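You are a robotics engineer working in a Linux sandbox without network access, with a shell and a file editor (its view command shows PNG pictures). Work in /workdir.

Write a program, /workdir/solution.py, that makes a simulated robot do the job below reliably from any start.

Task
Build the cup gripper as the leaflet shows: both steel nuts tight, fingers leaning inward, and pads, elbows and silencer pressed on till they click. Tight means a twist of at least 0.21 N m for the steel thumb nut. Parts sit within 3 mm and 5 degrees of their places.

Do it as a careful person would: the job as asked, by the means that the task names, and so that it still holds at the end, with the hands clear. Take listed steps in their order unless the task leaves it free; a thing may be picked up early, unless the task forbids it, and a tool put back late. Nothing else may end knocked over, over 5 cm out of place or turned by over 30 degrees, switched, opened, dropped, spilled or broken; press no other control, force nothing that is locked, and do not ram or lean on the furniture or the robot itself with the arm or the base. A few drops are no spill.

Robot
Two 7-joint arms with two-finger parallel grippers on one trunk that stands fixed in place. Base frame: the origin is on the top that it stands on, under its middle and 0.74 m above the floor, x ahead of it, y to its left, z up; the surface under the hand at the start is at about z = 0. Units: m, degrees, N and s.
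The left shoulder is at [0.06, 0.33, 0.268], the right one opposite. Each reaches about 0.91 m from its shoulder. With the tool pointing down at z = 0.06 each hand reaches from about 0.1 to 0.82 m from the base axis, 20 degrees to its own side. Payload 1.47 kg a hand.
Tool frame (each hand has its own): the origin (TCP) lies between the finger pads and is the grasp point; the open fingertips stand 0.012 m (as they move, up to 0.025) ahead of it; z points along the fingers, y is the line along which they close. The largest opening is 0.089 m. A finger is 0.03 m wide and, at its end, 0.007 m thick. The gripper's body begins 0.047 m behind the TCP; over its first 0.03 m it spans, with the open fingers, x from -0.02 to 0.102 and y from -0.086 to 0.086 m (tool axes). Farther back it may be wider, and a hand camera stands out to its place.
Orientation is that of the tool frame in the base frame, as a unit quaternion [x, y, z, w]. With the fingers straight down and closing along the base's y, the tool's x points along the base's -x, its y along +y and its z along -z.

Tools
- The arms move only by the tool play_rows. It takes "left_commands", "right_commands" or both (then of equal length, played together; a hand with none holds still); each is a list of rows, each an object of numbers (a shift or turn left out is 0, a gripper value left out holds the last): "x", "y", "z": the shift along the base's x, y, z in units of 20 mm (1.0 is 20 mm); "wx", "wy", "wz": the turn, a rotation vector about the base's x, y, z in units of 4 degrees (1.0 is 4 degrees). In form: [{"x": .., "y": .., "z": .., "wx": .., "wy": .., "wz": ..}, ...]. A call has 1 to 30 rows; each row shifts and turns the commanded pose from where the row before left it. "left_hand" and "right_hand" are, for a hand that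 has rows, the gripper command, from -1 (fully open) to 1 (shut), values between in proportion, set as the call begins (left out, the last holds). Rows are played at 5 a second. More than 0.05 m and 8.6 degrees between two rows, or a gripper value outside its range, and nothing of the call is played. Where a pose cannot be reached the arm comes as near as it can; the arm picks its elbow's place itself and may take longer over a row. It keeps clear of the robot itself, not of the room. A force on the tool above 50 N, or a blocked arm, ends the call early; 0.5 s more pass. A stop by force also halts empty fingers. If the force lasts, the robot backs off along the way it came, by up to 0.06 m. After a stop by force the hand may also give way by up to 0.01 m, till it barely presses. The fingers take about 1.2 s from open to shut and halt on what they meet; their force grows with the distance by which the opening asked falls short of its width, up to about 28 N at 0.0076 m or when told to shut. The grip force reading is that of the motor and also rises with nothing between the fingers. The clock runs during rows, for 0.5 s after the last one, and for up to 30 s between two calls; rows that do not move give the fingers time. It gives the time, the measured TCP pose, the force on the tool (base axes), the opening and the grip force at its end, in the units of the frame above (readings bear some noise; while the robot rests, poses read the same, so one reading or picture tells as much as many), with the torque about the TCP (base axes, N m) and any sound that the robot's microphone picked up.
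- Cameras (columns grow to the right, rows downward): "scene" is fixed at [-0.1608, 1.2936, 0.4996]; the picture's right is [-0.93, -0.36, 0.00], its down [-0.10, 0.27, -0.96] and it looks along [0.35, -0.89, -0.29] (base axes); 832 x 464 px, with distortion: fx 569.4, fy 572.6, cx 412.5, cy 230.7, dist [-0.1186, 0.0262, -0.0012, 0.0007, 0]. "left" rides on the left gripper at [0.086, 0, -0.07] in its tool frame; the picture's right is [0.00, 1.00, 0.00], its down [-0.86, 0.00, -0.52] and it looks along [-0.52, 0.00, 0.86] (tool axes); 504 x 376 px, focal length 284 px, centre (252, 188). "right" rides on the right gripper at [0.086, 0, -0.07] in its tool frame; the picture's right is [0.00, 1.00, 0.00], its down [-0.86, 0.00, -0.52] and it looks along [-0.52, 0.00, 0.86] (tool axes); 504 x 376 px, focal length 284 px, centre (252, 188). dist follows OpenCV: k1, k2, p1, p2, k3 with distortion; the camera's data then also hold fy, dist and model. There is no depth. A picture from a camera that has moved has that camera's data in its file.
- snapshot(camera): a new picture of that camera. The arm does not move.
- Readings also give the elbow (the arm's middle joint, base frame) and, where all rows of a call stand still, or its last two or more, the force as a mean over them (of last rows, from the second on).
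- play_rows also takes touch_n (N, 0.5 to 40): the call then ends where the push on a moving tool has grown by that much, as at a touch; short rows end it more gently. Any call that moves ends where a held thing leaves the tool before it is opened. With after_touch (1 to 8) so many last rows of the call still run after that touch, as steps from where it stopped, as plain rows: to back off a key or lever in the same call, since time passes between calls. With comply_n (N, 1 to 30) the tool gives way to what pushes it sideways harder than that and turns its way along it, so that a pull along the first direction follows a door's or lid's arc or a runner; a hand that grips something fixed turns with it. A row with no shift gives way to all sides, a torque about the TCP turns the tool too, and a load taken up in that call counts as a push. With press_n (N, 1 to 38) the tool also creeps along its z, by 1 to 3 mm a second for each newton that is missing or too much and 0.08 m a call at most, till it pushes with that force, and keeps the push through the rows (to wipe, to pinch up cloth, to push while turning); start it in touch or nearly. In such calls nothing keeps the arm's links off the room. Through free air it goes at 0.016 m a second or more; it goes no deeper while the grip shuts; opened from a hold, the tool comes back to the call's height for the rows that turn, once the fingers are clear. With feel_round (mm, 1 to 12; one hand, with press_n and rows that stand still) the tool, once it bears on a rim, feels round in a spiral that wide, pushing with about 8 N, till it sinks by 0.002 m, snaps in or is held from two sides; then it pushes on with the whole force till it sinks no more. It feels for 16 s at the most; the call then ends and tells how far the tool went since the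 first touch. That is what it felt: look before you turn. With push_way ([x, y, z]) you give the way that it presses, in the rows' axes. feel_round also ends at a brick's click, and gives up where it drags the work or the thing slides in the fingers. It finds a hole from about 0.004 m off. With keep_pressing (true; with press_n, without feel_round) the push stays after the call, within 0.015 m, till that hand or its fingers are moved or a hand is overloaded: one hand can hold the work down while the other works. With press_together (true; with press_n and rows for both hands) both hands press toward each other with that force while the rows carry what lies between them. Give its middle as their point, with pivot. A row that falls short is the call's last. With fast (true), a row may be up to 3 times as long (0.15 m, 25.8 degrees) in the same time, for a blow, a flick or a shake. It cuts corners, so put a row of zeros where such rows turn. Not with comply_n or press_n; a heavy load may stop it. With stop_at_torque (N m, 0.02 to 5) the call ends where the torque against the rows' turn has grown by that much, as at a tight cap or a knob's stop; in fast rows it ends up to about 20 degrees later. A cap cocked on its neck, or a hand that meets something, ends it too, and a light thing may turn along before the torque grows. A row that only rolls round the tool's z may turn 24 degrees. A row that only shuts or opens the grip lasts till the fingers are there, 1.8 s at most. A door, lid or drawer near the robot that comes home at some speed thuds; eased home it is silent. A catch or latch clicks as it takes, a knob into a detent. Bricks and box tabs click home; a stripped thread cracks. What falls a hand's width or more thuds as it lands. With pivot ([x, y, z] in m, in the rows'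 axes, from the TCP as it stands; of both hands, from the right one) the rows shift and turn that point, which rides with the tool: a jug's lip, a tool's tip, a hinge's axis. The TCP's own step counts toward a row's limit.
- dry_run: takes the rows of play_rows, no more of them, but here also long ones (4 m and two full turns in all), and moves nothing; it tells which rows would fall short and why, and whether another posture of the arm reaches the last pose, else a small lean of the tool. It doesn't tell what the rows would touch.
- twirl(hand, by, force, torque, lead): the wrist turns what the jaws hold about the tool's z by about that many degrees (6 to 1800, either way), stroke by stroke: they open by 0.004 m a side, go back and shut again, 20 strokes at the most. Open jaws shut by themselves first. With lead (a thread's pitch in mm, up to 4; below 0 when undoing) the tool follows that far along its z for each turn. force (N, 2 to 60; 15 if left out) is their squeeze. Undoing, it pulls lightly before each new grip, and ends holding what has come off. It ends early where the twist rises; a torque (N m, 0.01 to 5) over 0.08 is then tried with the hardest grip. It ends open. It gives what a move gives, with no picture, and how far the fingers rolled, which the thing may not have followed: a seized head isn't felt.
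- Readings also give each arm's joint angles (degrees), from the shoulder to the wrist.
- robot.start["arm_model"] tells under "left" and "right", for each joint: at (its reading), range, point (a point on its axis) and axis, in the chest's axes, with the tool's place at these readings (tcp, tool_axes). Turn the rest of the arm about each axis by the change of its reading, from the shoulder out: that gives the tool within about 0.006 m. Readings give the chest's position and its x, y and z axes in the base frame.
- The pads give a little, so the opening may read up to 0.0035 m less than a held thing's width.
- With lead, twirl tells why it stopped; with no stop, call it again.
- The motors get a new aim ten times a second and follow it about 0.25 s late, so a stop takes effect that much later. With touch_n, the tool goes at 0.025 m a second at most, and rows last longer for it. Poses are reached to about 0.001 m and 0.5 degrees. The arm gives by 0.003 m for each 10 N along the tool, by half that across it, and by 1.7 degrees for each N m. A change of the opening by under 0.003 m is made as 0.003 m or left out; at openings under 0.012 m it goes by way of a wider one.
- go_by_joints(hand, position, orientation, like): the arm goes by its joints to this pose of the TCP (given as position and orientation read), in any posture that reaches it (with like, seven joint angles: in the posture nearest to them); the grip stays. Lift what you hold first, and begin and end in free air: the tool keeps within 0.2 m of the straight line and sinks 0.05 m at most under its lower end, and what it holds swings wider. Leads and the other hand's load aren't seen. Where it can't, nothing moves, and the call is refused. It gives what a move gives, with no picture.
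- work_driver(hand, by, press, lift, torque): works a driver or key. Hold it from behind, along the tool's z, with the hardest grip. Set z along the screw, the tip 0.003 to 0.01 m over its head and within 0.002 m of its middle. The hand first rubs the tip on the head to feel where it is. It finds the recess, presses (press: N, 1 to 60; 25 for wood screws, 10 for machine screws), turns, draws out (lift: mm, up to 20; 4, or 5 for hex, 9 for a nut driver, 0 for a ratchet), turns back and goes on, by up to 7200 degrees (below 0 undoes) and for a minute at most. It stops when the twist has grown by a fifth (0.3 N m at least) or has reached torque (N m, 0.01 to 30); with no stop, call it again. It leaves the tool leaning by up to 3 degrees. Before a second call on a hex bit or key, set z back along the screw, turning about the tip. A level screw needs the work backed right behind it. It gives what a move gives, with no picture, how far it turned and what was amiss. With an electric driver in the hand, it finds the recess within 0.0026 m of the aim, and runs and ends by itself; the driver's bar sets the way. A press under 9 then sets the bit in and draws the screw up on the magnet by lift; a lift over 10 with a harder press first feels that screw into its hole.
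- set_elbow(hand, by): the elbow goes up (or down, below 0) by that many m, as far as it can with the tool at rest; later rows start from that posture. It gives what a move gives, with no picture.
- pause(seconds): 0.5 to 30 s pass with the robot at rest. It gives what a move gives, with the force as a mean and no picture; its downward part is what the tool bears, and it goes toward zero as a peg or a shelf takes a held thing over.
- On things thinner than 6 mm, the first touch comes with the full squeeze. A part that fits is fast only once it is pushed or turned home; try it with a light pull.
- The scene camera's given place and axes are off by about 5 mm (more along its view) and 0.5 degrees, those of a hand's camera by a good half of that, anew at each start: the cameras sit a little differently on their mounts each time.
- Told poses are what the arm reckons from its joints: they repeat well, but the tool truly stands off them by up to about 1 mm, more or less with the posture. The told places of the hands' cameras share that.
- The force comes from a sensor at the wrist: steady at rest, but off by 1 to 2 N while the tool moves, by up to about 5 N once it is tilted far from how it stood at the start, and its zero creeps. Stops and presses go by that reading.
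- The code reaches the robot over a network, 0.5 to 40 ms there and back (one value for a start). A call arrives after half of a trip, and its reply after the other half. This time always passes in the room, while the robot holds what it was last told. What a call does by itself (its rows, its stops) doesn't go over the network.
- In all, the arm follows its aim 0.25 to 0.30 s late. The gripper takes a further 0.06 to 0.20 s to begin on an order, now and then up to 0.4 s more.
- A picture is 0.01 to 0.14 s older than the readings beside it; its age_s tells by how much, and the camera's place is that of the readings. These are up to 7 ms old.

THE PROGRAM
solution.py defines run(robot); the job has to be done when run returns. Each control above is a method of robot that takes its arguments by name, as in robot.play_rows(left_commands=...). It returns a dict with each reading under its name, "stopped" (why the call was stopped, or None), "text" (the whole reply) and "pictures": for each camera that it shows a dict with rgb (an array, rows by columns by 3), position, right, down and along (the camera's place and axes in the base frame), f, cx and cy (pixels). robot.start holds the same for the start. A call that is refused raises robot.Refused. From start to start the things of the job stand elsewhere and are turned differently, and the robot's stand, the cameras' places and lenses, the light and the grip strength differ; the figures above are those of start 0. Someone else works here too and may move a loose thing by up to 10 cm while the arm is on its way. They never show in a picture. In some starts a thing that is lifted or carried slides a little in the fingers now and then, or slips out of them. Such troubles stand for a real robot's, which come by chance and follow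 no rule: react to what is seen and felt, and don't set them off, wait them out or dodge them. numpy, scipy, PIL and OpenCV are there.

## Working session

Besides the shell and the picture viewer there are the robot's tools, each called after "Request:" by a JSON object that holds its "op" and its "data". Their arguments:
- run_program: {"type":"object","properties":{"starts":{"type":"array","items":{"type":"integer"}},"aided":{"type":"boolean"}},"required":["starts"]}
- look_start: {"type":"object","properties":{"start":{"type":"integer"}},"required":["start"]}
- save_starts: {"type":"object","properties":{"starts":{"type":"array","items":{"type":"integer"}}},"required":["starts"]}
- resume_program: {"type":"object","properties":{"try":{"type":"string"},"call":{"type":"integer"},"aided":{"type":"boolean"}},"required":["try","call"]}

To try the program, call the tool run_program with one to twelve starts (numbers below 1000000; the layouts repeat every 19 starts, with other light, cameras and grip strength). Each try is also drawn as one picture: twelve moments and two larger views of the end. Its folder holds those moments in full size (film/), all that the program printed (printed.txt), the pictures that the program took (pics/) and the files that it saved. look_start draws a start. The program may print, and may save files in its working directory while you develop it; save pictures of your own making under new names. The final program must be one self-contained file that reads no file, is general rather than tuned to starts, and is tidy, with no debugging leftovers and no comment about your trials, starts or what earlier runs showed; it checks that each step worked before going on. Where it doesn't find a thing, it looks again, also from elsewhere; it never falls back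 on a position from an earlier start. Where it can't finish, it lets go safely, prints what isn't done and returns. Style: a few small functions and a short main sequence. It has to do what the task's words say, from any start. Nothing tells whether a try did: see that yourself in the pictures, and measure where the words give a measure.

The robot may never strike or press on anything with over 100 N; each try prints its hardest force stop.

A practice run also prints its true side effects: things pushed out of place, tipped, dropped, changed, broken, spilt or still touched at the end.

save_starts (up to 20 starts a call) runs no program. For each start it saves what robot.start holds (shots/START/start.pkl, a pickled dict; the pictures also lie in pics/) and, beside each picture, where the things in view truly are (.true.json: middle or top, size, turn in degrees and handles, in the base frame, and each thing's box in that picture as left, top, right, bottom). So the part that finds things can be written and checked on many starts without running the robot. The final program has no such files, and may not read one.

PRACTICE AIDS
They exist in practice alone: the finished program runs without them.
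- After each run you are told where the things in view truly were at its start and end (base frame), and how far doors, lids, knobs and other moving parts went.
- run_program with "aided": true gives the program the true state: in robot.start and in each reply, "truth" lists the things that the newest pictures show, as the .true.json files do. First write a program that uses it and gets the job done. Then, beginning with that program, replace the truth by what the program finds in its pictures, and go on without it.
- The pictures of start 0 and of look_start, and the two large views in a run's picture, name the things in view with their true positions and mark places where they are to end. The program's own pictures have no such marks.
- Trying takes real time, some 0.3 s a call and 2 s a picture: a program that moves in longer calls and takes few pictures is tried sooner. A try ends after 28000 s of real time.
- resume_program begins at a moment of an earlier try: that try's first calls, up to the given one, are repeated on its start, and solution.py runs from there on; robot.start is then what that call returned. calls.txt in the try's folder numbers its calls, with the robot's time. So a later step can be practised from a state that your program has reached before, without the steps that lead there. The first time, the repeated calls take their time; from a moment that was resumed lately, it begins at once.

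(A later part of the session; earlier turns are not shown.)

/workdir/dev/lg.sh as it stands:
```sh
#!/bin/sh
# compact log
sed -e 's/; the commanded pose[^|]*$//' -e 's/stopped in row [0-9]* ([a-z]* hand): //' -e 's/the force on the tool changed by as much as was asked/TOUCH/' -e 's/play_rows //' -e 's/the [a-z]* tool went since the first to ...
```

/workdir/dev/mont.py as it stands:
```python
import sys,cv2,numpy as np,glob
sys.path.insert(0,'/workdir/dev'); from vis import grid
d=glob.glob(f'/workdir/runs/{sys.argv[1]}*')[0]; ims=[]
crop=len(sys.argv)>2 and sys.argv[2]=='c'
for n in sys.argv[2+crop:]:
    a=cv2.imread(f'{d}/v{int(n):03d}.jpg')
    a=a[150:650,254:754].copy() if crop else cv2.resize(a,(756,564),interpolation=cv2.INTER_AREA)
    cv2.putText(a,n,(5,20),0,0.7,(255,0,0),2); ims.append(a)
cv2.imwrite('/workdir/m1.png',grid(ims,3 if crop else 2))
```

```bash
cd /workdir && head -34 runs/006_start3/printed.txt | cut -c1-150; dev/lg.sh 014 22 | grep -v '^ ' | tail -22; python dev/mont.py 014_start22 22 27 45 46 2>&1 | tail -1; ls runs/014_start22/*.jpg
```

```text
[-133.3   65.9 -184.1] 0 err [-0.7  0.  -0.1] [-0.001, -0.001] 0.001 -0.2
[0. 0. 0.] 2 err [-0.5 -0.1  0.1] [-0.002, 0.0] 0.001 -0.2
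[0. 0. 0.] 5 err [-0.5 -0.1  0.1] [-0.002, 0.0] 0.001 -0.3
[-0.0005 -0.0001  0.0001]
[-30.   0.   0.] 2 err [-0.6 -0.4 -0.4] [-0.002, 0.0] 0.001 -0.2
[30.  0.  0.] 2 err [-0.1 -0.4  0.1] [-0.002, 0.0] 0.001 0.2
[  0. -30.   0.] 2 err [-0.3 -0.5  0.4] [-0.001, 0.0] 0.001 -0.2
[ 0. 30.  0.] 2 err [-0.3  0.  -0.3] [-0.002, 0.0] 0.001 -0.2
[  0.   0. -30.] 2 err [-0.6 -0.4  0. ] [-0.002, 0.0] 0.001 -0.2
[ 0.  0. 20.] 2 err [-0.2 -0.7  0.1] [-0.002, 0.0] 0.001 -0.2
[-3.  0.  0.] 2 err [-0.2 -0.7  0.1] [-0.002, 0.0] 0.001 -0.4
[3. 0. 0.] 2 err [ 0.1 -0.5  0. ] [-0.001, 0.0] 0.001 -0.4
[ 0. -3.  0.] 2 err [ 0.3 -0.3 -0.4] [-0.002, 0.0] 0.001 0.1
[0. 3. 0.] 2 err [-1.   0.   0.1] [-0.002, 0.0] 0.001 -0.3
[ 0.  0. -3.] 2 err [-0.5 -0.6  0.4] [-0.002, 0.0] 0.001 -0.8
[  0.   0. -10.] 2 err [-0.3 -0.6  0.3] [-0.002, 0.0] 0.001 0.5
[  0.   0. -10.] 2 err [-0.4 -0.4  0. ] [-0.002, 0.0] 0.001 -0.1
small
[0.3 0.  0. ] 2 err [-0.7 -0.3  0.1] [-0.002, 0.0] 0.001 -0.2
[0.3 0.  0. ] 2 err [-0.1 -0.4  0.1] [-0.002, 0.0] 0.001 0.0
[0.3 0.  0. ] 2 err [-0.5 -0.4  0.1] [-0.002, 0.0] 0.001 0.0
[0.3 0.  0. ] 2 err [-0.8 -0.4  0.1] [-0.002, 0.0] 0.001 -0.1
[0.3 0.  0. ] 2 err [ 0.  -0.3  0.1] [-0.002, 0.0] 0.001 0.1
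[0.3 0.  0. ] 2 err [-0.4 -0.4  0.1] [-0.002, 0.0] 0.001 0.1
[0.  0.3 0. ] 2 err [-0.4 -0.7  0.1] [-0.002, 0.0] 0.001 0.1
[0.  0.3 0. ] 2 err [-0.  -0.2  0.1] [-0.002, 0.0] 0.001 -0.2
[0.  0.3 0. ] 2 err [-0.  -0.5  0.2] [-0.002, 0.0] 0.001 -0.2
[0.  0.3 0. ] 2 err [-0.  -0.8  0.2] [-0.002, 0.0] 0.001 -0.1
[0.  0.3 0. ] 2 err [ 0.1 -0.3  0.1] [-0.002, 0.0] 0.001 -0.1
[0.  0.3 0. ] 2 err [ 0.1 -0.6  0.1] [-0.002, 0.0] 0.001 0.0
down
[ 0.  0. -3.] 2 err [-0.9 -0.2 -0.1] [-0.002, 0.0] 0.001 -0.1
[ 0.  0. -3.] 2 err [-0.7 -0.7  0.4] [-0.002, 0.0] 0.001 -0.1
[ 0.  0. -3.] 2 err [-0.3 -0.4  0.5] [-0.002, 0.0] 0.001 -0.1
[ 214.4 c107] v28 housing 0.56 [ 0.1 0.1 -0.1] [ 0.1 -0. -0. ] z -0.3
[ 214.4 c107] done right jaw 0.39 [-0.7 0.1 0.3]
[ 214.4 c107] ===== left jaw
[ 225.5 c114] move jaw [ 152.4 -221.2 20.2] right stage [ 387.5 -388. 0. ] up=True w30 pitch -35 skew 0 cost 0.4 pick [148.5 51.3 43.8 1. -27.7 21.4] place [336.4 -10.8 43.8 -49.2 30.3 17.5] 1s 5 dry
[ 236.7 c119] v29 confirm jaw False 0.36 [0.3 0.5 0.3] [0. 0. 0.2]
[ 236.7 c119] TROUBLE in pick_up the jaw is not where it was
[ 333.2 c171] survey hous(238,35 0.56) cove(384,21 0.68) leaf(564,-130 0.79) pad(157,-40 0.36) pad(164,-116 0.41) elbo(163,226 0.45) elbo(155,112 0.49) nut(398,-174 0.36) sile(389,258 0.46) fing(272,-173 0.45) nut(169,-342 0.47) fing(412,-276 0.41) jaw(152,-221 0.48)
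[ 333.2 c177] move jaw [ 152.4 -221. 20.2] left stage [ 298. -282.5 0. ] up=True w22 pitch 35 skew 0 cost 0.3 pick [551.4 -81.2 44. 43.5 -21.4 -27.7] place [653.4 -68.4 44. -51.6 -30.3 17.5] 1s 6 dry
[ 357.5 c182] v48 confirm jaw False 0.40 [0.3 0.2 0.1] [-0. -0. -0.9]
[ 357.5 c182] TROUBLE in pick_up the jaw is not where it was
[ 361.0 c185] {} pos [ 144.3 -214.1 110.1] F [-0.2, -0.3, -0.1] open 0.0483 | left hand out of reach, approached as far as the arm can: row 2 (row 2: the arm would meet the other arm; short by 0.023 m and 0.0 degrees)
[ 361.0 c185] TROUBLE in let_go the left arm fell short of its aim
[ 361.0 c185] TROUBLE in recover the left arm fell short of its aim
[ 361.0 c185] TROUBLE in install the left arm fell short of its aim
[ 361.0 c185] Traceback (most recent call last):
<run_path>.Trouble: the jaw is not where it was

During handling of the above exception, another exception occurred:

Traceback (most recent call last):
<run_path>.Trouble: the left arm fell short of its aim


runs/014_start22/v019.jpg
runs/014_start22/v020.jpg
runs/014_start22/v021.jpg
runs/014_start22/v022.jpg
runs/014_start22/v023.jpg
runs/014_start22/v024.jpg
runs/014_start22/v025.jpg
runs/014_start22/v026.jpg
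runs/014_start22/v027.jpg
runs/014_start22/v028.jpg
runs/014_start22/v029.jpg
runs/014_start22/v048.jpg
```

```bash
cd /workdir && ls && wc -l src/*.py dev/*.py
```

```text
__pycache__
build.sh
dev
m1.png
m2.png
m3.png
pics
runs
shots
solution.py
src
start0
   172 src/a_geometry.py
   166 src/b_parts.py
   378 src/c_vision.py
   137 src/d_motion.py
   114 src/e_bench.py
   144 src/f_plan.py
   165 src/g_job.py
    17 dev/data.py
    69 dev/debug.py
    16 dev/e1.py
    31 dev/e2.py
    35 dev/e3.py
    47 dev/e4.py
    28 dev/e5.py
    37 dev/e6.py
    24 dev/e7.py
    21 dev/fit2.py
    17 dev/fit3.py
    12 dev/fit4.py
     6 dev/fit5.py
    22 dev/fit6.py
   109 dev/fitdims.py
     9 dev/mont.py
    29 dev/off.py
     8 dev/off2.py
    61 dev/shape0.py
     6 dev/t1.py
    12 dev/t10.py
     7 dev/t11.py
    27 dev/t12.py
    10 dev/t13.py
     8 dev/t14.py
    12 dev/t15.py
    21 dev/t16.py
    10 dev/t17.py
    14 dev/t2.py
    14 dev/t3.py
    34 dev/t4.py
    18 dev/t5.py
     9 dev/t6.py
    27 dev/t7.py
    15 dev/t8.py
    14 dev/t9.py
    27 dev/vis.py
    35 dev/xlib.py
  2194 total
```

```bash
cd /workdir && cat src/a_geometry.py src/b_parts.py
```

```text
"""Builds the cup gripper with two arms, guided by the hand cameras and the wrist force."""
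import itertools
import re
from copy import copy
from dataclasses import dataclass
from functools import cache, cached_property

import cv2
import numpy as np
from scipy.ndimage import maximum_filter1d
from scipy.spatial import ConvexHull
from scipy.spatial.transform import Rotation

MM = 0.001
X, Y, Z = np.eye(3)


class Trouble(Exception):
    """A step did not work out."""


# ---------------------------------------------------------------- geometry

def unit(v):
    return v / (np.linalg.norm(v, axis=-1, keepdims=True) + 1e-12)


def frame(position=(0, 0, 0), turn=(0, 0, 0)):
    """A 4x4 pose from a position and a rotation vector in degrees."""
    pose = np.eye(4)
    pose[:3, :3] = cv2.Rodrigues(np.radians(np.array(turn, float)))[0]
    pose[:3, 3] = position
    return pose


def spin(degrees, axis=Z):
    return frame(turn=degrees * np.asarray(axis))


def shifted(pose, shift):
    return frame(shift) @ pose


def apply(pose, points):
    return np.asarray(points) @ pose[:3, :3].T + pose[:3, 3]


def turn_between(a, b):
    """The rotation vector (degrees, base axes) that takes pose a to pose b."""
    return Rotation.from_matrix(b[:3, :3] @ a[:3, :3].T).as_rotvec(degrees=True)


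def heading(v):
    return np.degrees(np.arctan2(v[1], v[0]))


def wrap(degrees):
    return (degrees + 180) % 360 - 180


inv = np.linalg.inv
DOWN = spin(180, Y)


def spokes_round(axis, count):
    angle = 2 * np.pi * np.arange(count)[:, None] / count
    first = unit(np.cross(Y, axis))
    return np.cos(angle) * first + np.sin(angle) * np.cross(axis, first)


class Shape:
    """A union of convex solids with the edges that show in pictures; drawn in mm, kept in m."""

    def __init__(self, step=2.0):
        self.step = step
        self.hulls = []
        self.solids = []                  # half spaces, one array per solid
        self.edges = np.zeros((0, 6))     # point, tangent
        self.rings = np.zeros((0, 8))     # centre, axis, radius, slope of round faces

    def solid(self, points):
        self.hulls.append(ConvexHull(np.asarray(points, float) * MM))
        self.solids.append(np.unique(self.hulls[-1].equations.round(7), axis=0))
        return self

    def shares(self, length):
        count = max(1, round(length / self.step))
        return (np.arange(count)[:, None] + 0.5) / count

    def line(self, *points):
        for a, b in itertools.pairwise(np.array(points, float)):
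            along = a + self.shares(np.linalg.norm(b - a)) * (b - a)
            self.edges = np.r_[self.edges, np.c_[along * MM, np.tile(unit(b - a), (len(along), 1))]]
        return self

    def rectangle(self, xs, ys, z):
        return self.line(*[(xs[i], ys[j], z) for i, j in ((0, 0), (1, 0), (1, 1), (0, 1), (0, 0))])

    def prism(self, outline, ys):
        """An outline in x and z, drawn out along y."""
        near, far = ([(x, y, z) for x, z in outline] for y in ys)
        for a, b in zip(near, far):
            self.line(a, b)
        return self.line(*near, near[0]).line(*far, far[0]).solid(near + far)

    def box(self, xs, ys, zs):
        return self.prism([(xs[0], zs[0]), (xs[1], zs[0]), (xs[1], zs[1]), (xs[0], zs[1])], ys)

    def circle(self, centre, radius, axis=Z):
        spokes = spokes_round(axis, max(8, round(2 * np.pi * radius / self.step)))
        self.edges = np.r_[self.edges, np.c_[(centre + radius * spokes) * MM, np.cross(axis, spokes)]]
        return self

    def turned(self, profile, rims=(), foot=(0, 0, 0), axis=Z):
        """A round body from (radius, height) pairs; rims lists those that are sharp edges."""
        for (r0, h0), (r1, h1) in itertools.pairwise(profile):
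            if h1 > h0:
                self.solid(np.concatenate([foot + h * axis + r * spokes_round(axis, 16)
                                           for r, h in ((r0, h0), (r1, h1))]))
                for t in self.shares(np.hypot(r1 - r0, h1 - h0))[:, 0]:
                    centre, radius = foot + (h0 + t * (h1 - h0)) * axis, r0 + t * (r1 - r0)
                    self.rings = np.r_[self.rings, [[*centre * MM, *axis, radius * MM, (r1 - r0) / (h1 - h0)]]]
        for radius, height in (profile[i] for i in rims):
            self.circle(foot + height * axis, radius, axis)
        return self

    @cached_property
    def corners(self):
        return np.concatenate([hull.points for hull in self.hulls])

    @cached_property
    def middle(self):
        return (self.corners.min(0) + self.corners.max(0)) / 2

    @cached_property
    def radius(self):
        return np.linalg.norm(self.corners - self.middle, axis=1).max()

    @cached_property
    def cloud(self):
        """Points all over the surface, about 6 mm apart."""
        found = []
        for a, b, c in np.concatenate([hull.points[hull.simplices] for hull in self.hulls]):
            count = int(np.linalg.norm([a - b, b - c, c - a], axis=1).max() / (6 * MM)) + 1
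            i, j = np.array(np.tril_indices(count + 1))[..., None] / count
            found.append(a + i * (b - a) + j * (c - b))
        found = np.concatenate([self.corners, *found])
        return found[np.unique((found / (5 * MM)).round(), axis=0, return_index=True)[1]]

    def contour(self, eye):
        """Points and tangents of the edges and outlines that can be seen from eye."""
        centre, axis, radius, slope = np.split(self.rings, [3, 6, 7], axis=1)
        height = ((eye - centre) * axis).sum(1, keepdims=True)
        side = eye - centre - height * axis
        cos = (radius + slope * height) / (np.linalg.norm(side, axis=1, keepdims=True) + 1e-9)
        found = [self.edges]
        for sin in np.sqrt(np.maximum(1 - cos ** 2, 0)) * np.array([1, -1])[:, None, None]:
            spoke = cos * unit(side) + sin * np.cross(axis, unit(side))
            found.append(np.c_[centre + radius * spoke, unit(axis + slope * spoke)][abs(cos[:, 0]) < 0.97])
        found = np.concatenate(found)
        found = found[self.entry(eye, found[:, :3], -0.25 * MM) == 1]
        return found[:, :3], found[:, 3:]

    def entry(self, starts, ends, grow=0.0):
        """The share of each line from start to end that lies before the shape; 1 where it is not met."""
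        first = np.ones(len(ends))
        for planes in self.solids:
            rate = (ends - starts) @ planes[:, :3].T + 1e-12
            cut = (grow - starts @ planes[:, :3].T - planes[:, 3]) / rate
            enter, leave = np.where(rate < 0, cut, 0).max(1), np.where(rate > 0, cut, 1).min(1)
            first = np.where(enter < np.minimum(leave, first), enter, first)
        return first


# ---------------------------------------------------------------- the parts and the robot's hand

def both(half):
    return -half, half


def housing_shape():
    shape = Shape(4).box(both(28), both(113), (0, 35)).box((-66, -28), both(68), (0, 15))
    shape.rectangle(both(15.1), both(73.4), 35)
    for y in (-100, 100):
        shape.turned([(4.2, 46), (4.2, 62), (3.2, 63)], [2], (0, y, 0))
    for y, radius in ((-48, 2.8), (0, 4.2), (48, 2.8)):
        shape.turned([(radius, 15), (radius, 25), (radius - 1, 26.5)], [0, 2], (-50, y, 0))
    return shape


def cover_shape():
    shape = Shape(4).box(both(28), both(113), (0.9, 11))
    for z, side in itertools.product((0.9, 11), (-1, 1)):
        shape.rectangle(both(11.4), (side * 25.2, side * 62.9), z).circle((0, side * 100, z), 4)
    return shape.circle((0, 0, 11), 6).circle((0, 0, 0.9), 6)


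def jaw_shape():
    shape = Shape().prism([(-27.5, 0), (25.8, 0), (35.5, 11), (-27.5, 11)], both(15))
    shape.box(both(14.7), both(10.6), (11, 29))
    for x in (-9, 9):
        shape.turned([(2.8, 29), (2.8, 39.5), (1.8, 40.5)], [0, 2], (x, 0, 0))
    return shape


def finger_shape():
    outline = [(-15, 0), (15, 0), (15, 12), (18.1, 50), (18.1, 57.5), (2.3, 57.5), (2.3, 50), (-15, 12)]
    shape = Shape()
    for y in both(10.9):
        shape.line(*[(x, y, z) for x, z in outline + outline[:1]])
    for x, z in (outline[i] for i in (0, 1, 4, 5, 7)):
        shape.line((x, -10.9, z), (x, 10.9, z))
    for slab in ((0, 1, 2, 7), (2, 3, 6, 7), (3, 4, 5, 6)):
        shape.solid([(outline[i][0], y, outline[i][1]) for i in slab for y in both(10.9)])
    return shape.turned([(3.8, 57.5), (3.8, 74.7), (2.8, 75.7)], [0, 2], (10.2, 0, 0))


def piston_shape():
    return Shape().turned([(14.5, 0), (14.5, 13), (12, 13), (5.5, 27), (5.5, 46), (4.5, 47)], [0, 1, 5])


def nut_shape():
    shape = Shape().turned([(10, 0), (10, 8), (14.7, 8), (14.7, 20.5)], [0, 2, 3])
    return shape.circle((0, 0, 20.5), 4.2).circle((0, 0, 0), 4.2)


def silencer_shape():
    return Shape().turned([(10, 0), (10, 29.5), (7, 36)], [0, 2]).circle((0, 0, 0), 4.8)


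def pad_shape():
    return Shape().turned([(10.8, 0), (10.8, 24.5)], [0, 1]).circle((0, 0, 0), 4)


def elbow_shape():
    shape = Shape(1.5).turned([(8, 0), (8, 24), (6.5, 27), (4, 28)], [0]).circle((0, 0, 0), 3.1)
    return shape.turned([(5, 7.5), (5, 16)], [1], (0, 0, 19.5), X)


def leaflet_shape():
    face = [(-96.3, -210, 4.7), (52.3, -210, 262), (52.3, 210, 262), (-96.3, 210, 4.7)]
    side = [(-96.3, 0), (-96.3, 4.7), (52.3, 262), (97, 0)]
    return Shape(12).line(*face, face[0]).solid([(x, y, z) for x, z in side for y in both(210)])


def stand_shape():
    """The robot's own feet: the camera mast on its bracket, and the two arms up to their shoulders."""
    shape = Shape(50).turned([(48, 0), (48, 90)]).box((-110, 73), both(29), (85, 110)).box((-150, 18), both(18), (110, 700))
    for y in both(330):
        shape.turned([(64, 0), (64, 12), (50, 12), (50, 170), (65, 180), (65, 330)], foot=(60, y, 0))
        shape.box((-60, 60), (y - 25, y + 25), (0, 70))
    return shape


@dataclass
class Grip:
    across: np.ndarray     # the line along which the fingers close
    point: tuple           # where they meet, in mm
    depth: float           # how far the fingertips reach past that point, in mm
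    width: float           # in mm


@dataclass(eq=False)
class Kind:
    name: str
    shape: Shape
    count: int
    colour: tuple          # brightness, redness and greenness beside the bench's
    sweep: int             # the range of turns about its z that has to be searched; 0 if it is round
    downs: tuple = (-Z,)   # its directions that point down as it is laid out
    tumbles: tuple = ()    # those that may point down after a fall
    grips: tuple = ()      # the best first

    def likeness(self, colours):
        """From 0 to 1, how well the colours agree with its own."""
        tolerance = np.array([0.6, 0.15 + 0.3 * abs(self.colour[1]), 0.15])
        return np.exp(-(((colours - np.array(self.colour)) / tolerance) ** 2).sum(-1))

    def rest(self, down):
        """The pose at rest on the bench, with its middle over the origin."""
        turn = Rotation.align_vectors([-Z], [unit(np.array(down, float))])[0]
        pose = frame(turn=turn.as_rotvec(degrees=True))
        x, y, _ = apply(pose, self.shape.middle)
        return shifted(pose, (-x, -y, -apply(pose, self.shape.corners)[:, 2].min()))

    def alike(self, pose):
        """The poses that cannot be told from this one."""
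        return [pose @ spin(yaw) for yaw in range(0, 360, self.sweep or 15)]


STEEL = (-0.1, -0.08, -0.02)
STAND = Kind('stand', stand_shape(), 1, STEEL, 360)
HOUSING = Kind('housing', housing_shape(), 1, (-1.05, -0.18, -0.05), 360)
LEAFLET = Kind('leaflet', leaflet_shape(), 2, (0.2, -0.09, -0.03), 30)
COVER = Kind('cover', cover_shape(), 1, (-0.55, -0.36, 0.36), 180, grips=[Grip(X, (0, 0, 6), 3.5, 56)])
PISTON = Kind('piston', piston_shape(), 1, (-0.8, 1.35, 0.41), 0, tumbles=(X, (1, 0, 0.26)),
              grips=[Grip(Y, (0, 0, 41), 8, 12)])
JAW = Kind('jaw', jaw_shape(), 2, STEEL, 360, tumbles=(Y, -Y),
           grips=[Grip(Y, (0, 0, 22), 7, 22), Grip(X, (0, 0, 22), 7, 30)])
NUT = Kind('nut', nut_shape(), 2, STEEL, 0, tumbles=(Z, X), grips=[Grip(Y, (0, 0, 15), 5, 30)])
SILENCER = Kind('silencer', silencer_shape(), 1, (0.25, -0.06, -0.01), 0, downs=(X,), tumbles=(-Z, Z),
                grips=[Grip(Y, (0, 0, 22), 8, 20)])
ELBOW = Kind('elbow', elbow_shape(), 2, (-0.33, -1.1, -0.03), 360, downs=((0.19, 1, 0), (0.19, -1, 0)), tumbles=(-Z,),
             grips=[Grip(Y, (0, 0, 16), 8, 16), Grip(X, (4, 0, 19.5), 11.5, 25), Grip(Z, (0, 0, 14), 8, 28)])
FINGER = Kind('finger', finger_shape(), 2, STEEL, 360, tumbles=(Y, -Y),
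              grips=[Grip(Y, (6, 0, 46), 8, 22), Grip(X, (10.2, 0, 54), 4, 16)])
PAD = Kind('pad', pad_shape(), 2, (-0.5, 1.42, 0.1), 0, tumbles=(X, Z), grips=[Grip(Y, (0, 0, 16), 8, 22)])


def fingertip(opening):
    """How far the fingertips stand ahead of the TCP; the fingers swing on links."""
    return np.sqrt(0.055 ** 2 - (opening / 2 - 0.009) ** 2) - 0.030


def finger_outline(gap):
    """The lines where the open fingers stand out against the bench, in the tool frame."""
    tip, shape = fingertip(gap * MM) / MM, Shape(0.7)
    for side in (-1, 1):
        for line in (((15, 7.7, -13), (15, 7.7, -2.5)), ((15, 2.7, -1.4), (15, 6.8, -1.4)), ((9, 13.1, -12), (9, 13.1, -30)),
                     ((-12, 0, -1.8), (12, 0, -1.8)), ((-14, 0, -4), (-14, 0, -30))):
            shape.line(*[(x, side * (gap / 2 + y), tip + z) for x, y, z in line])
    return shape.solid(np.r_[np.eye(3), -np.eye(3)])


@cache
def hand_shape(gap):
    """The hand with its fingers gap mm apart, its camera and the wrist, in the tool frame."""
    tip, shape = fingertip(gap * MM) / MM, Shape(50)
    for side in (-1, 1):
        for half, outline in ((15, [(0, 0), (7.5, 0), (7.5, -38), (0, -38)]),
                              (9, [(2, -9), (13, -9), (13, -40), (2, -40)]),
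                              (13, [(3, -38), (15, -38), (46, -62 - gap / 6), (40 - gap / 2, -110), (8 - gap / 2, -80)])):
            shape.solid([(x, side * (gap / 2 + y), tip + z) for x in both(half) for y, z in outline])
    shape.prism([(-20, -44), (33, -44), (38, -90), (38, -150), (-38, -150), (-38, -90)], both(52))
    shape.box((-57, -30), both(18), (-115, -80))
    shape.prism([(70, -80), (102, -60), (114, -80), (82, -102)], both(24))
    shape.prism([(30, -150), (30, -125), (82, -85), (95, -95)], both(15))
    return shape.turned([(60, -330), (60, -240), (42, -200), (42, -150)])
```

```bash
cd /workdir && cat src/c_vision.py
```

```text
# ---------------------------------------------------------------- seeing

BINS = 8


@dataclass(eq=False)
class Thing:
    kind: Kind
    pose: np.ndarray
    score: float = 0.0
    drawn: tuple = None

    @property
    def middle(self):
        return apply(self.pose, self.kind.shape.middle)


def of_kind(things, kind):
    return [thing for thing in things if thing.kind is kind]


def sample(image, pixels, how=cv2.INTER_LINEAR):
    """Interpolated values of an image at an n by m by 2 array of pixels."""
    return cv2.remap(image, np.asarray(pixels, 'float32'), None, how)


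def disc(radius):
    return cv2.getStructuringElement(cv2.MORPH_ELLIPSE, (2 * radius + 1,) * 2)


class View:
    """A picture of a hand camera, prepared for matching outlines."""

    def __init__(self, arm, picture):
        self.arm, self.tool, self.gap = arm, arm.pose, round(arm.opening / MM)
        self.focal, self.centre = picture['f'], np.array([picture['cx'], picture['cy']]) - 0.5
        self.rgb = cv2.GaussianBlur(picture['rgb'].astype('float32') / 255, (0, 0), 0.7)
        self.size, self.spreads = np.array(self.rgb.shape[1::-1]), {}

    @property
    def camera(self):
        return self.tool @ self.arm.mount

    def pixels(self, local):
        return local[..., :2] / np.maximum(local[..., 2:], 0.01) * self.focal + self.centre

    def project(self, points):
        return self.pixels(apply(inv(self.camera), points))

    def scale(self, point):
        return self.focal / max(np.linalg.norm(point - self.camera[:3, 3]), 0.05)

    def at(self, image, points):
        """The image's values where the points show; at its border for points beyond."""
        u, v = np.moveaxis(np.clip(self.project(points) + 0.5, 0, self.size - 1).astype(int), -1, 0)
        return image[v, u]

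    def shows(self, points):
        return self.at(self.free, points) > 0

    @cached_property
    def free(self):
        """1 where the picture is neither covered by the hand nor near its border."""
        free = np.zeros(self.rgb.shape[:2], 'uint8')
        free[3:-3, 3:-3] = 1
        for hull in hand_shape(self.gap).hulls[:7]:
            self.fill(free, apply(self.tool, hull.points), 0)
        return cv2.erode(free, disc(3))

    def fill(self, mask, corners, value):
        if (apply(inv(self.camera), corners)[:, 2] > 0).any():
            cv2.fillConvexPoly(mask, cv2.convexHull(self.project(corners).round().astype('int32')), value)

    def covered(self, things):
        """Which pixels show one of the things, or lie close beside one."""
        mask = np.zeros_like(self.free)
        for thing in things:
            for hull in thing.kind.shape.hulls:
                self.fill(mask, apply(thing.pose, hull.points), 1)
        return cv2.dilate(mask, disc(9)) > 0

    @cached_property
    def colour(self):
        """Log brightness, redness and greenness of each pixel beside those of the bench."""
        colour = np.log(self.rgb + 0.02) @ np.array([[1 / 3, 1 / 3, 1 / 3], [1, 0, -1], [-0.5, 1, -0.5]]).T
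        samples, bench = colour[::4, ::4][self.free[::4, ::4] > 0], np.array([-0.6, 0.2, 0.02])
        for scale in (3, 2, 1, 1):
            weight = np.exp(-(((samples - bench) / (0.3, 0.05, 0.03) / scale) ** 2).sum(1)) + 1e-12
            bench = weight @ samples / weight.sum()
        return (colour - bench).astype('float32')

    @cached_property
    def slopes(self):
        mix = np.array([[1, 1, 1], [4.5, 0, -4.5], [-2.25, 4.5, -2.25]], 'float32') / 3
        channels = np.sqrt(self.rgb * 0.65 / np.quantile(self.rgb[::4, ::4], 0.8).item()) @ mix.T
        return [cv2.Sobel(channels, cv2.CV_32F, *order) / 8 for order in ((1, 0), (0, 1))]

    def outline(self, thing, others=()):
        """The thing's contour where the others do not hide it: points, their pixels and normals there."""
        points, tangents = thing.kind.shape.contour(apply(inv(thing.pose), self.camera[:3, 3]))
        seen = ~hidden(self.camera[:3, 3], apply(thing.pose, points), set(others) - {thing})
        points, tangents = points[seen], tangents[seen]
        points, ahead = apply(thing.pose, points), apply(thing.pose, points + 0.1 * MM * tangents)
        pixels = self.project(points)
        along = (self.project(ahead) - pixels) / (0.1 * MM) * thing.kind.shape.step * MM
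        return points, pixels, along[:, ::-1] * (-1, 1)

    def edge_offsets(self, pixels, normals, reach):
        """How far along each normal the picture has an edge, and how far to trust it."""
        steps = np.arange(-reach - 1, reach + 1.1, 0.5)
        gx, gy = (sample(slope, pixels[:, None] + steps[:, None] * normals[:, None], cv2.INTER_CUBIC)
                  for slope in self.slopes)
        nx, ny = normals.T[..., None, None]
        across, along = np.linalg.norm(gx * nx + gy * ny, axis=2), np.linalg.norm(gx * ny - gy * nx, axis=2)
        before, here, after = across[:, :-2], across[:, 1:-1], across[:, 2:]
        peak = (here > before) & (here >= after) & (here > 1.5 * along[:, 1:-1])
        best = np.arange(len(pixels)), (peak * here ** 0.3 * np.exp(-(steps[1:-1] / reach) ** 2)).argmax(1)
        before, here, after, peak = before[best], here[best], after[best], peak[best]
        offset = peak * (steps[1:-1][best[1]] + (before - after) / (4 * (before - 2 * here + after) - 1e-9))
        return offset, peak * here ** 2 / (here ** 2 + 0.007 ** 2) / (1 + (2 * offset / reach) ** 2) ** 2

    def match(self, thing, shifts, step, others=()):
        """The length of the thing's outline that the picture bears out, for each of its shifts."""
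        points, _, normals = self.outline(thing, others)
        local = apply(inv(self.camera), points)
        scale = self.scale(thing.middle)
        pixels = self.pixels((local[:, None] + shifts @ self.camera[:3, :3]).astype('float32'))
        u, v = (np.clip(pixels[..., i] + 0.5, 0, self.size[i] - 1).astype('int32') for i in (0, 1))
        bins = (np.arctan2(normals[:, 1], normals[:, 0]) / np.pi * BINS).round().astype('int32') % BINS
        found = self.evidence(int(np.clip(0.5 * step * scale, 1, 8)))[bins[:, None], v, u]
        return np.linalg.norm(normals, axis=1) / scale @ found

    @cached_property
    def ridges(self):
        """For each direction, how clearly an edge runs through each pixel, from 0 to 1."""
        gx, gy = self.slopes
        cos, sin = (gx * gx - gy * gy).sum(2), (2 * gx * gy).sum(2)
        strength = np.hypot(cos, sin) ** 0.5
        strength = np.maximum(strength - cv2.GaussianBlur(strength, (0, 0), 2.0), 0) ** 2
        clear, angle = strength / (strength + 0.005 ** 2) * self.free, np.arctan2(sin, cos) / 2
        return [(clear * np.cos(angle - k * np.pi / BINS) ** 16).astype('float32') for k in range(BINS)]

    def evidence(self, spread):
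        """The ridges, spread by some pixels, less what any outline would find nearby."""
        if spread not in self.spreads:
            wide = np.array([cv2.dilate(ridge, disc(spread)) for ridge in self.ridges])
            self.spreads[spread] = (wide - cv2.blur(wide.mean(0), (41, 41)) - 0.15) * self.free
        return self.spreads[spread]


def moved(pose, twist, pivot):
    """The pose after a small shift (mm) and turn (degrees) about the pivot, both in the base axes."""
    return frame(pivot + twist[:3] * MM, twist[3:]) @ shifted(pose, -pivot)


ON_BENCH = (10, 10, 0.7, 0.2, 0.2, 10)     # how far a pose may be off: mm along and degrees about x, y, z
ARM_PLAY = (0.3, 0.3, 0.3, 0.05, 0.05, 0.05)


def refine(slack, views, reaches=(4, 3, 2, 2, 1.5), others=()):
    """Fits outlines to edges. slack maps each thing to move, and each arm whose camera mount is to be
    corrected, to how far it may be off. Each thing's score becomes the share of its outline found."""
    things = [key for key in slack if isinstance(key, Thing)]
    slack = {**slack, **{view: ARM_PLAY for view in views}}
    slots = {key: np.arange(6 * i, 6 * i + 6) for i, key in enumerate(slack)}
    prior, total = np.concatenate(list(slack.values())) ** -2.0, np.zeros(6 * len(slack))
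    told = [view.tool for view in views]
    for reach in reaches:
        matrix, vector = np.diag(prior), -prior * total
        for thing in things:
            found = seen = 1e-9
            for view in views:
                points, pixels, normals = view.outline(thing, [*things, *others])
                keep = view.shows(points)
                if not keep.any():
                    continue
                points, length, normals = points[keep], np.linalg.norm(normals[keep], axis=1), unit(normals[keep])
                offset, trust = view.edge_offsets(pixels[keep], normals, reach)
                found, seen = found + length @ trust, seen + length.sum()
                pull = np.stack([((view.project(points + 0.01 * MM * axis) - pixels[keep]) * normals).sum(1) * 100
                                 for axis in (X, Y, Z)], axis=1)
                rate = lambda pivot: np.c_[pull, np.radians(np.cross((points - pivot) / MM, pull))]
                rates = {thing: rate(thing.middle), view: -rate(view.tool[:3, 3])}
                if view.arm in slack:
                    rates[view.arm] = rates[view] @ np.kron(np.eye(2), view.tool[:3, :3])
                slot, rates = np.concatenate([slots[key] for key in rates]), np.hstack(list(rates.values()))
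                weighted = rates.T * trust * np.minimum(length, 6) / (4 * reach)
                matrix[np.ix_(slot, slot)] += weighted @ rates
                vector[slot] += weighted @ offset
            thing.score = found / seen
        change = np.linalg.solve(matrix, vector)
        total += change
        for key, slot in slots.items():
            if isinstance(key, Thing):
                key.pose = moved(key.pose, change[slot], key.middle)
            elif isinstance(key, View):
                key.tool = moved(key.tool, change[slot], key.tool[:3, 3])
            else:
                key.mount = moved(key.mount, change[slot], np.zeros(3))
    for view, tool in zip(views, told):
        view.tool = tool


def hidden(eye, points, things):
    """Which points lie behind one of the things."""
    behind, rays = np.zeros(len(points), bool), unit(points - eye)
    for thing in things:
        if len(rays) and np.linalg.norm(np.cross(rays, thing.middle - eye), axis=1).min() < thing.kind.shape.radius:
            back = inv(thing.pose)
            behind |= thing.kind.shape.entry(apply(back, eye), apply(back, points), -0.4 * MM) < 1
    return behind


def lattice(*spans, step):
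    return np.stack(np.meshgrid(*(np.arange(-span, span + step / 2, step) for span in spans)), -1).reshape(-1, 3)


def aim_at_fingers(views):
    """Shifts the camera mount of the views' arm so that its own fingers show where they are."""
    view = copy(views[0])
    view.rgb, view.free = np.median([each.rgb for each in views], axis=0), np.ones_like(view.rgb[..., 0])
    fingers = Thing(Kind('fingers', finger_outline(view.gap), 1, STEEL, 360), view.tool)
    shifts = lattice(0.01, 0.01, 0.01, step=MM)
    fingers.pose = shifted(fingers.pose, shifts[view.match(fingers, shifts, MM).argmax()])
    refine({fingers: (5, 5, 5, 0.01, 0.01, 0.01)}, [view])
    view.arm.mount = inv(fingers.pose) @ view.camera
    views[0].spreads = {}
    return fingers.score


def search(kind, downs, spot, span, views):
    """The best fit of a thing of that kind at rest on the bench within span of the spot."""
    step = np.clip(kind.shape.radius / 24, 2.5 * MM, 10 * MM)
    turn, shifts, tries = np.degrees(1.5 * step / kind.shape.radius), lattice(span, span, 0, step=step), []
    for down in downs:
        sweep = kind.sweep or (360 if any(down[:2]) else 1)
        for yaw in np.arange(-sweep / 2, sweep / 2, turn):
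            thing = Thing(kind, frame((*spot[:2], 0), yaw * Z) @ kind.rest(down))
            matches = sum(view.match(thing, shifts, step) for view in views)
            tries.append(Thing(kind, shifted(thing.pose, shifts[matches.argmax()]), matches.max()))
    finalists = []
    for thing in sorted(tries, key=lambda thing: -thing.score):
        if len(finalists) < 4 and all(np.linalg.norm(turn_between(thing.pose, other.pose)) > 2.5 * turn
                                      for other in finalists):
            finalists.append(thing)
    for thing in finalists:
        scale = max(view.scale(thing.middle) for view in views)
        refine({thing: ON_BENCH}, views, np.geomspace(max(1.5 * step * scale, 3), 1.5, 5))
    return max(finalists, key=lambda thing: support(thing, views))


def support(thing, views):
    """The length of the thing's outline that the pictures bear out, less what chance would give."""
    return sum(view.match(thing, np.zeros((1, 3)), 0)[0] for view in views)


def credit(thing, views):
    """How well the pictures bear the thing out in outline and colour: 0.25 or more where it is there."""
    shape = thing.kind.shape
    points = apply(thing.pose, (shape.cloud + shape.middle) / 2)
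    colours = np.concatenate([view.at(view.colour, points)[view.shows(points)] for view in views])
    if len(colours) < len(points) / 2:
        return 0
    colour = np.median(colours, axis=0)
    colour[0] = min(colour[0], thing.kind.colour[0])     # glare may make it any brighter
    return thing.score * min(1, 2 * thing.kind.likeness(colour))


def best_views(views, spot, count=5):
    """Those of the views that show the spot from nearest."""
    around = spot + lattice(0.02, 0.02, 0, step=0.02)
    showing = [view for view in views if view.shows(around).mean() > 0.6]
    return sorted(showing, key=lambda view: -view.scale(spot))[:count]


def blur(image, sigma):
    return cv2.GaussianBlur(image.astype('float32'), (0, 0), sigma)


# ---------------------------------------------------------------- the bench from above

CELL = 2 * MM
CELLS = np.moveaxis(np.mgrid[-100:426, -500:500, :1], 0, -1)[:, :, 0] * CELL
COARSE = CELLS[::2, ::2]


def cell_of(points):
    index = ((points[..., :2] - CELLS[0, 0, :2]) / CELL + 0.5).astype(int)
    return np.clip(index[..., 0], 0, CELLS.shape[0] - 1), np.clip(index[..., 1], 0, CELLS.shape[1] - 1)


def heights(things):
    """How high the things stand over each cell."""
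    tops = np.zeros(CELLS.shape[:2], 'float32')
    for thing in things:
        if thing.drawn is None or not np.array_equal(thing.drawn[0], thing.pose):
            i, j = cell_of(apply(thing.pose, thing.kind.shape.corners))
            patch = np.s_[i.min():i.max() + 1, j.min():j.max() + 1]
            floor, back = CELLS[patch].reshape(-1, 3), inv(thing.pose)
            top = 1 - thing.kind.shape.entry(apply(back, floor + Z), apply(back, floor))
            thing.drawn = thing.pose, patch, top.reshape(tops[patch].shape)
        _, patch, top = thing.drawn
        tops[patch] = np.maximum(tops[patch], top)
    return tops


def agreed(views, images, points, share):
    """For each point, the value that this share of the pictures showing it stay under; 0 if under two do."""
    stack = np.array([np.where(view.shows(points), view.at(image, points), np.inf) for view, image in zip(views, images)])
    count = np.isfinite(stack).sum(0)
    rank = ((count - 0.5) * share).astype(int)
    return np.where(count >= 2, np.take_along_axis(np.sort(stack, axis=0), rank[None], 0)[0], 0)


class Plan:
    """What a set of pictures shows on the bench: where it is not bare, and in which colours."""

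    def __init__(self, views):
        self.views, self.edges = views, [blur(np.max(view.ridges, 0), 4) for view in views]
        self.busy = np.minimum(agreed(views, self.edges, COARSE + 0.012 * Z, 0.3) / 0.1, 1) ** 2
        self.colour = np.dstack([agreed(views, [view.colour[..., i] for view in views], COARSE + 0.012 * Z, 0.5)
                                 for i in range(3)])

    def unexplained(self, known, margin):
        return self.busy * (cv2.dilate(heights(known), disc(round(margin / CELL)))[::2, ::2] == 0)

    def spots(self, kind, known):
        """Where a thing of that kind may be, the likeliest first: in a patch of its size and colour near the housing."""
        alike, size = self.unexplained(known, 0.012) * kind.likeness(self.colour), kind.shape.radius / (2 * CELL)
        if kind.shape.radius > 0.1:
            level = blur(kind.likeness(self.colour) * cv2.dilate(self.unexplained(known, 0.012), disc(8)), size / 3)
        else:
            _, labels, stats, _ = cv2.connectedComponentsWithStats((alike > 0.15).astype('uint8'))
            area = cv2.dilate(np.where(labels, stats[labels, cv2.CC_STAT_AREA], 0).astype('float32'), disc(4))
            level = blur(alike, 3) / (1 + (area / (12 * size ** 2)) ** 2)
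        for housing in of_kind(known, HOUSING):
            level *= np.exp(-(np.linalg.norm(COARSE - housing.middle, axis=2) / 0.55) ** 4)
        peaks = (level == cv2.dilate(level, disc(round(size / 2) + 4))) & (level > 0.03)
        return COARSE[peaks][np.argsort(-level[peaks])] + 0.012 * Z

    def clutter(self, known):
        """How high the things stand that are not known."""
        edges = [np.where(view.covered(known), np.inf, image) for view, image in zip(self.views, self.edges)]
        alive = (self.unexplained(known, 0.02) > 0.5) & (agreed(self.views, edges, COARSE + 0.012 * Z, 0.3) > 0.07)
        alive = cv2.morphologyEx(alive.astype('uint8'), cv2.MORPH_OPEN, disc(2)) > 0
        tops = np.zeros(alive.shape, 'float32')
        for z in (0.03, 0.05, 0.075, 0.1, 0.13, 0.17, 0.28):
            tops[alive] = z
            near = cv2.dilate(alive.astype('uint8'), disc(1)) > 0
            alive[near] = agreed(self.views, edges, COARSE[near] + z * Z, 0.2) > 0.07
        tops = cv2.morphologyEx(tops, cv2.MORPH_CLOSE, disc(5))
        return np.kron(tops, np.ones((2, 2), 'float32'))


def discover(kinds, plan, known, fallen):
    """Adds to the known things the missing ones of these kinds, which look much alike."""
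    for spot in plan.spots(kinds[0], known)[:2 * sum(kind.count for kind in kinds) + 3]:
        missing = [kind for kind in kinds if len(of_kind(known, kind)) < kind.count]
        views = best_views(plan.views, spot)
        if missing and len(views) > 1 and not cv2.dilate(heights(known), disc(4))[cell_of(spot)]:
            fits = [search(kind, kind.downs + kind.tumbles * fallen, spot, 0.0225, views) for kind in missing]
            best = max(fits, key=lambda thing: support(thing, views))
            if credit(best, views) > 0.28:
                known.append(best)


def discover_leaflets(views):
    """The leaflets that stand along the back of the bench, facing the robot."""
    fits, found = [], []
    for spot in np.array([0.6, 0, 0.1]) + np.outer((-0.45, 0, 0.45), Y):
        near = [view for view in views if view.scale(spot) > 450]
        fits += [search(LEAFLET, LEAFLET.downs, spot, 0.24, near)] if near else []
    for fit in sorted(fits, key=lambda fit: -fit.score):
        if credit(fit, views) > 0.6 and all(np.linalg.norm(fit.middle - other.middle) > 0.35 for other in found):
            found.append(fit)
    return found
```

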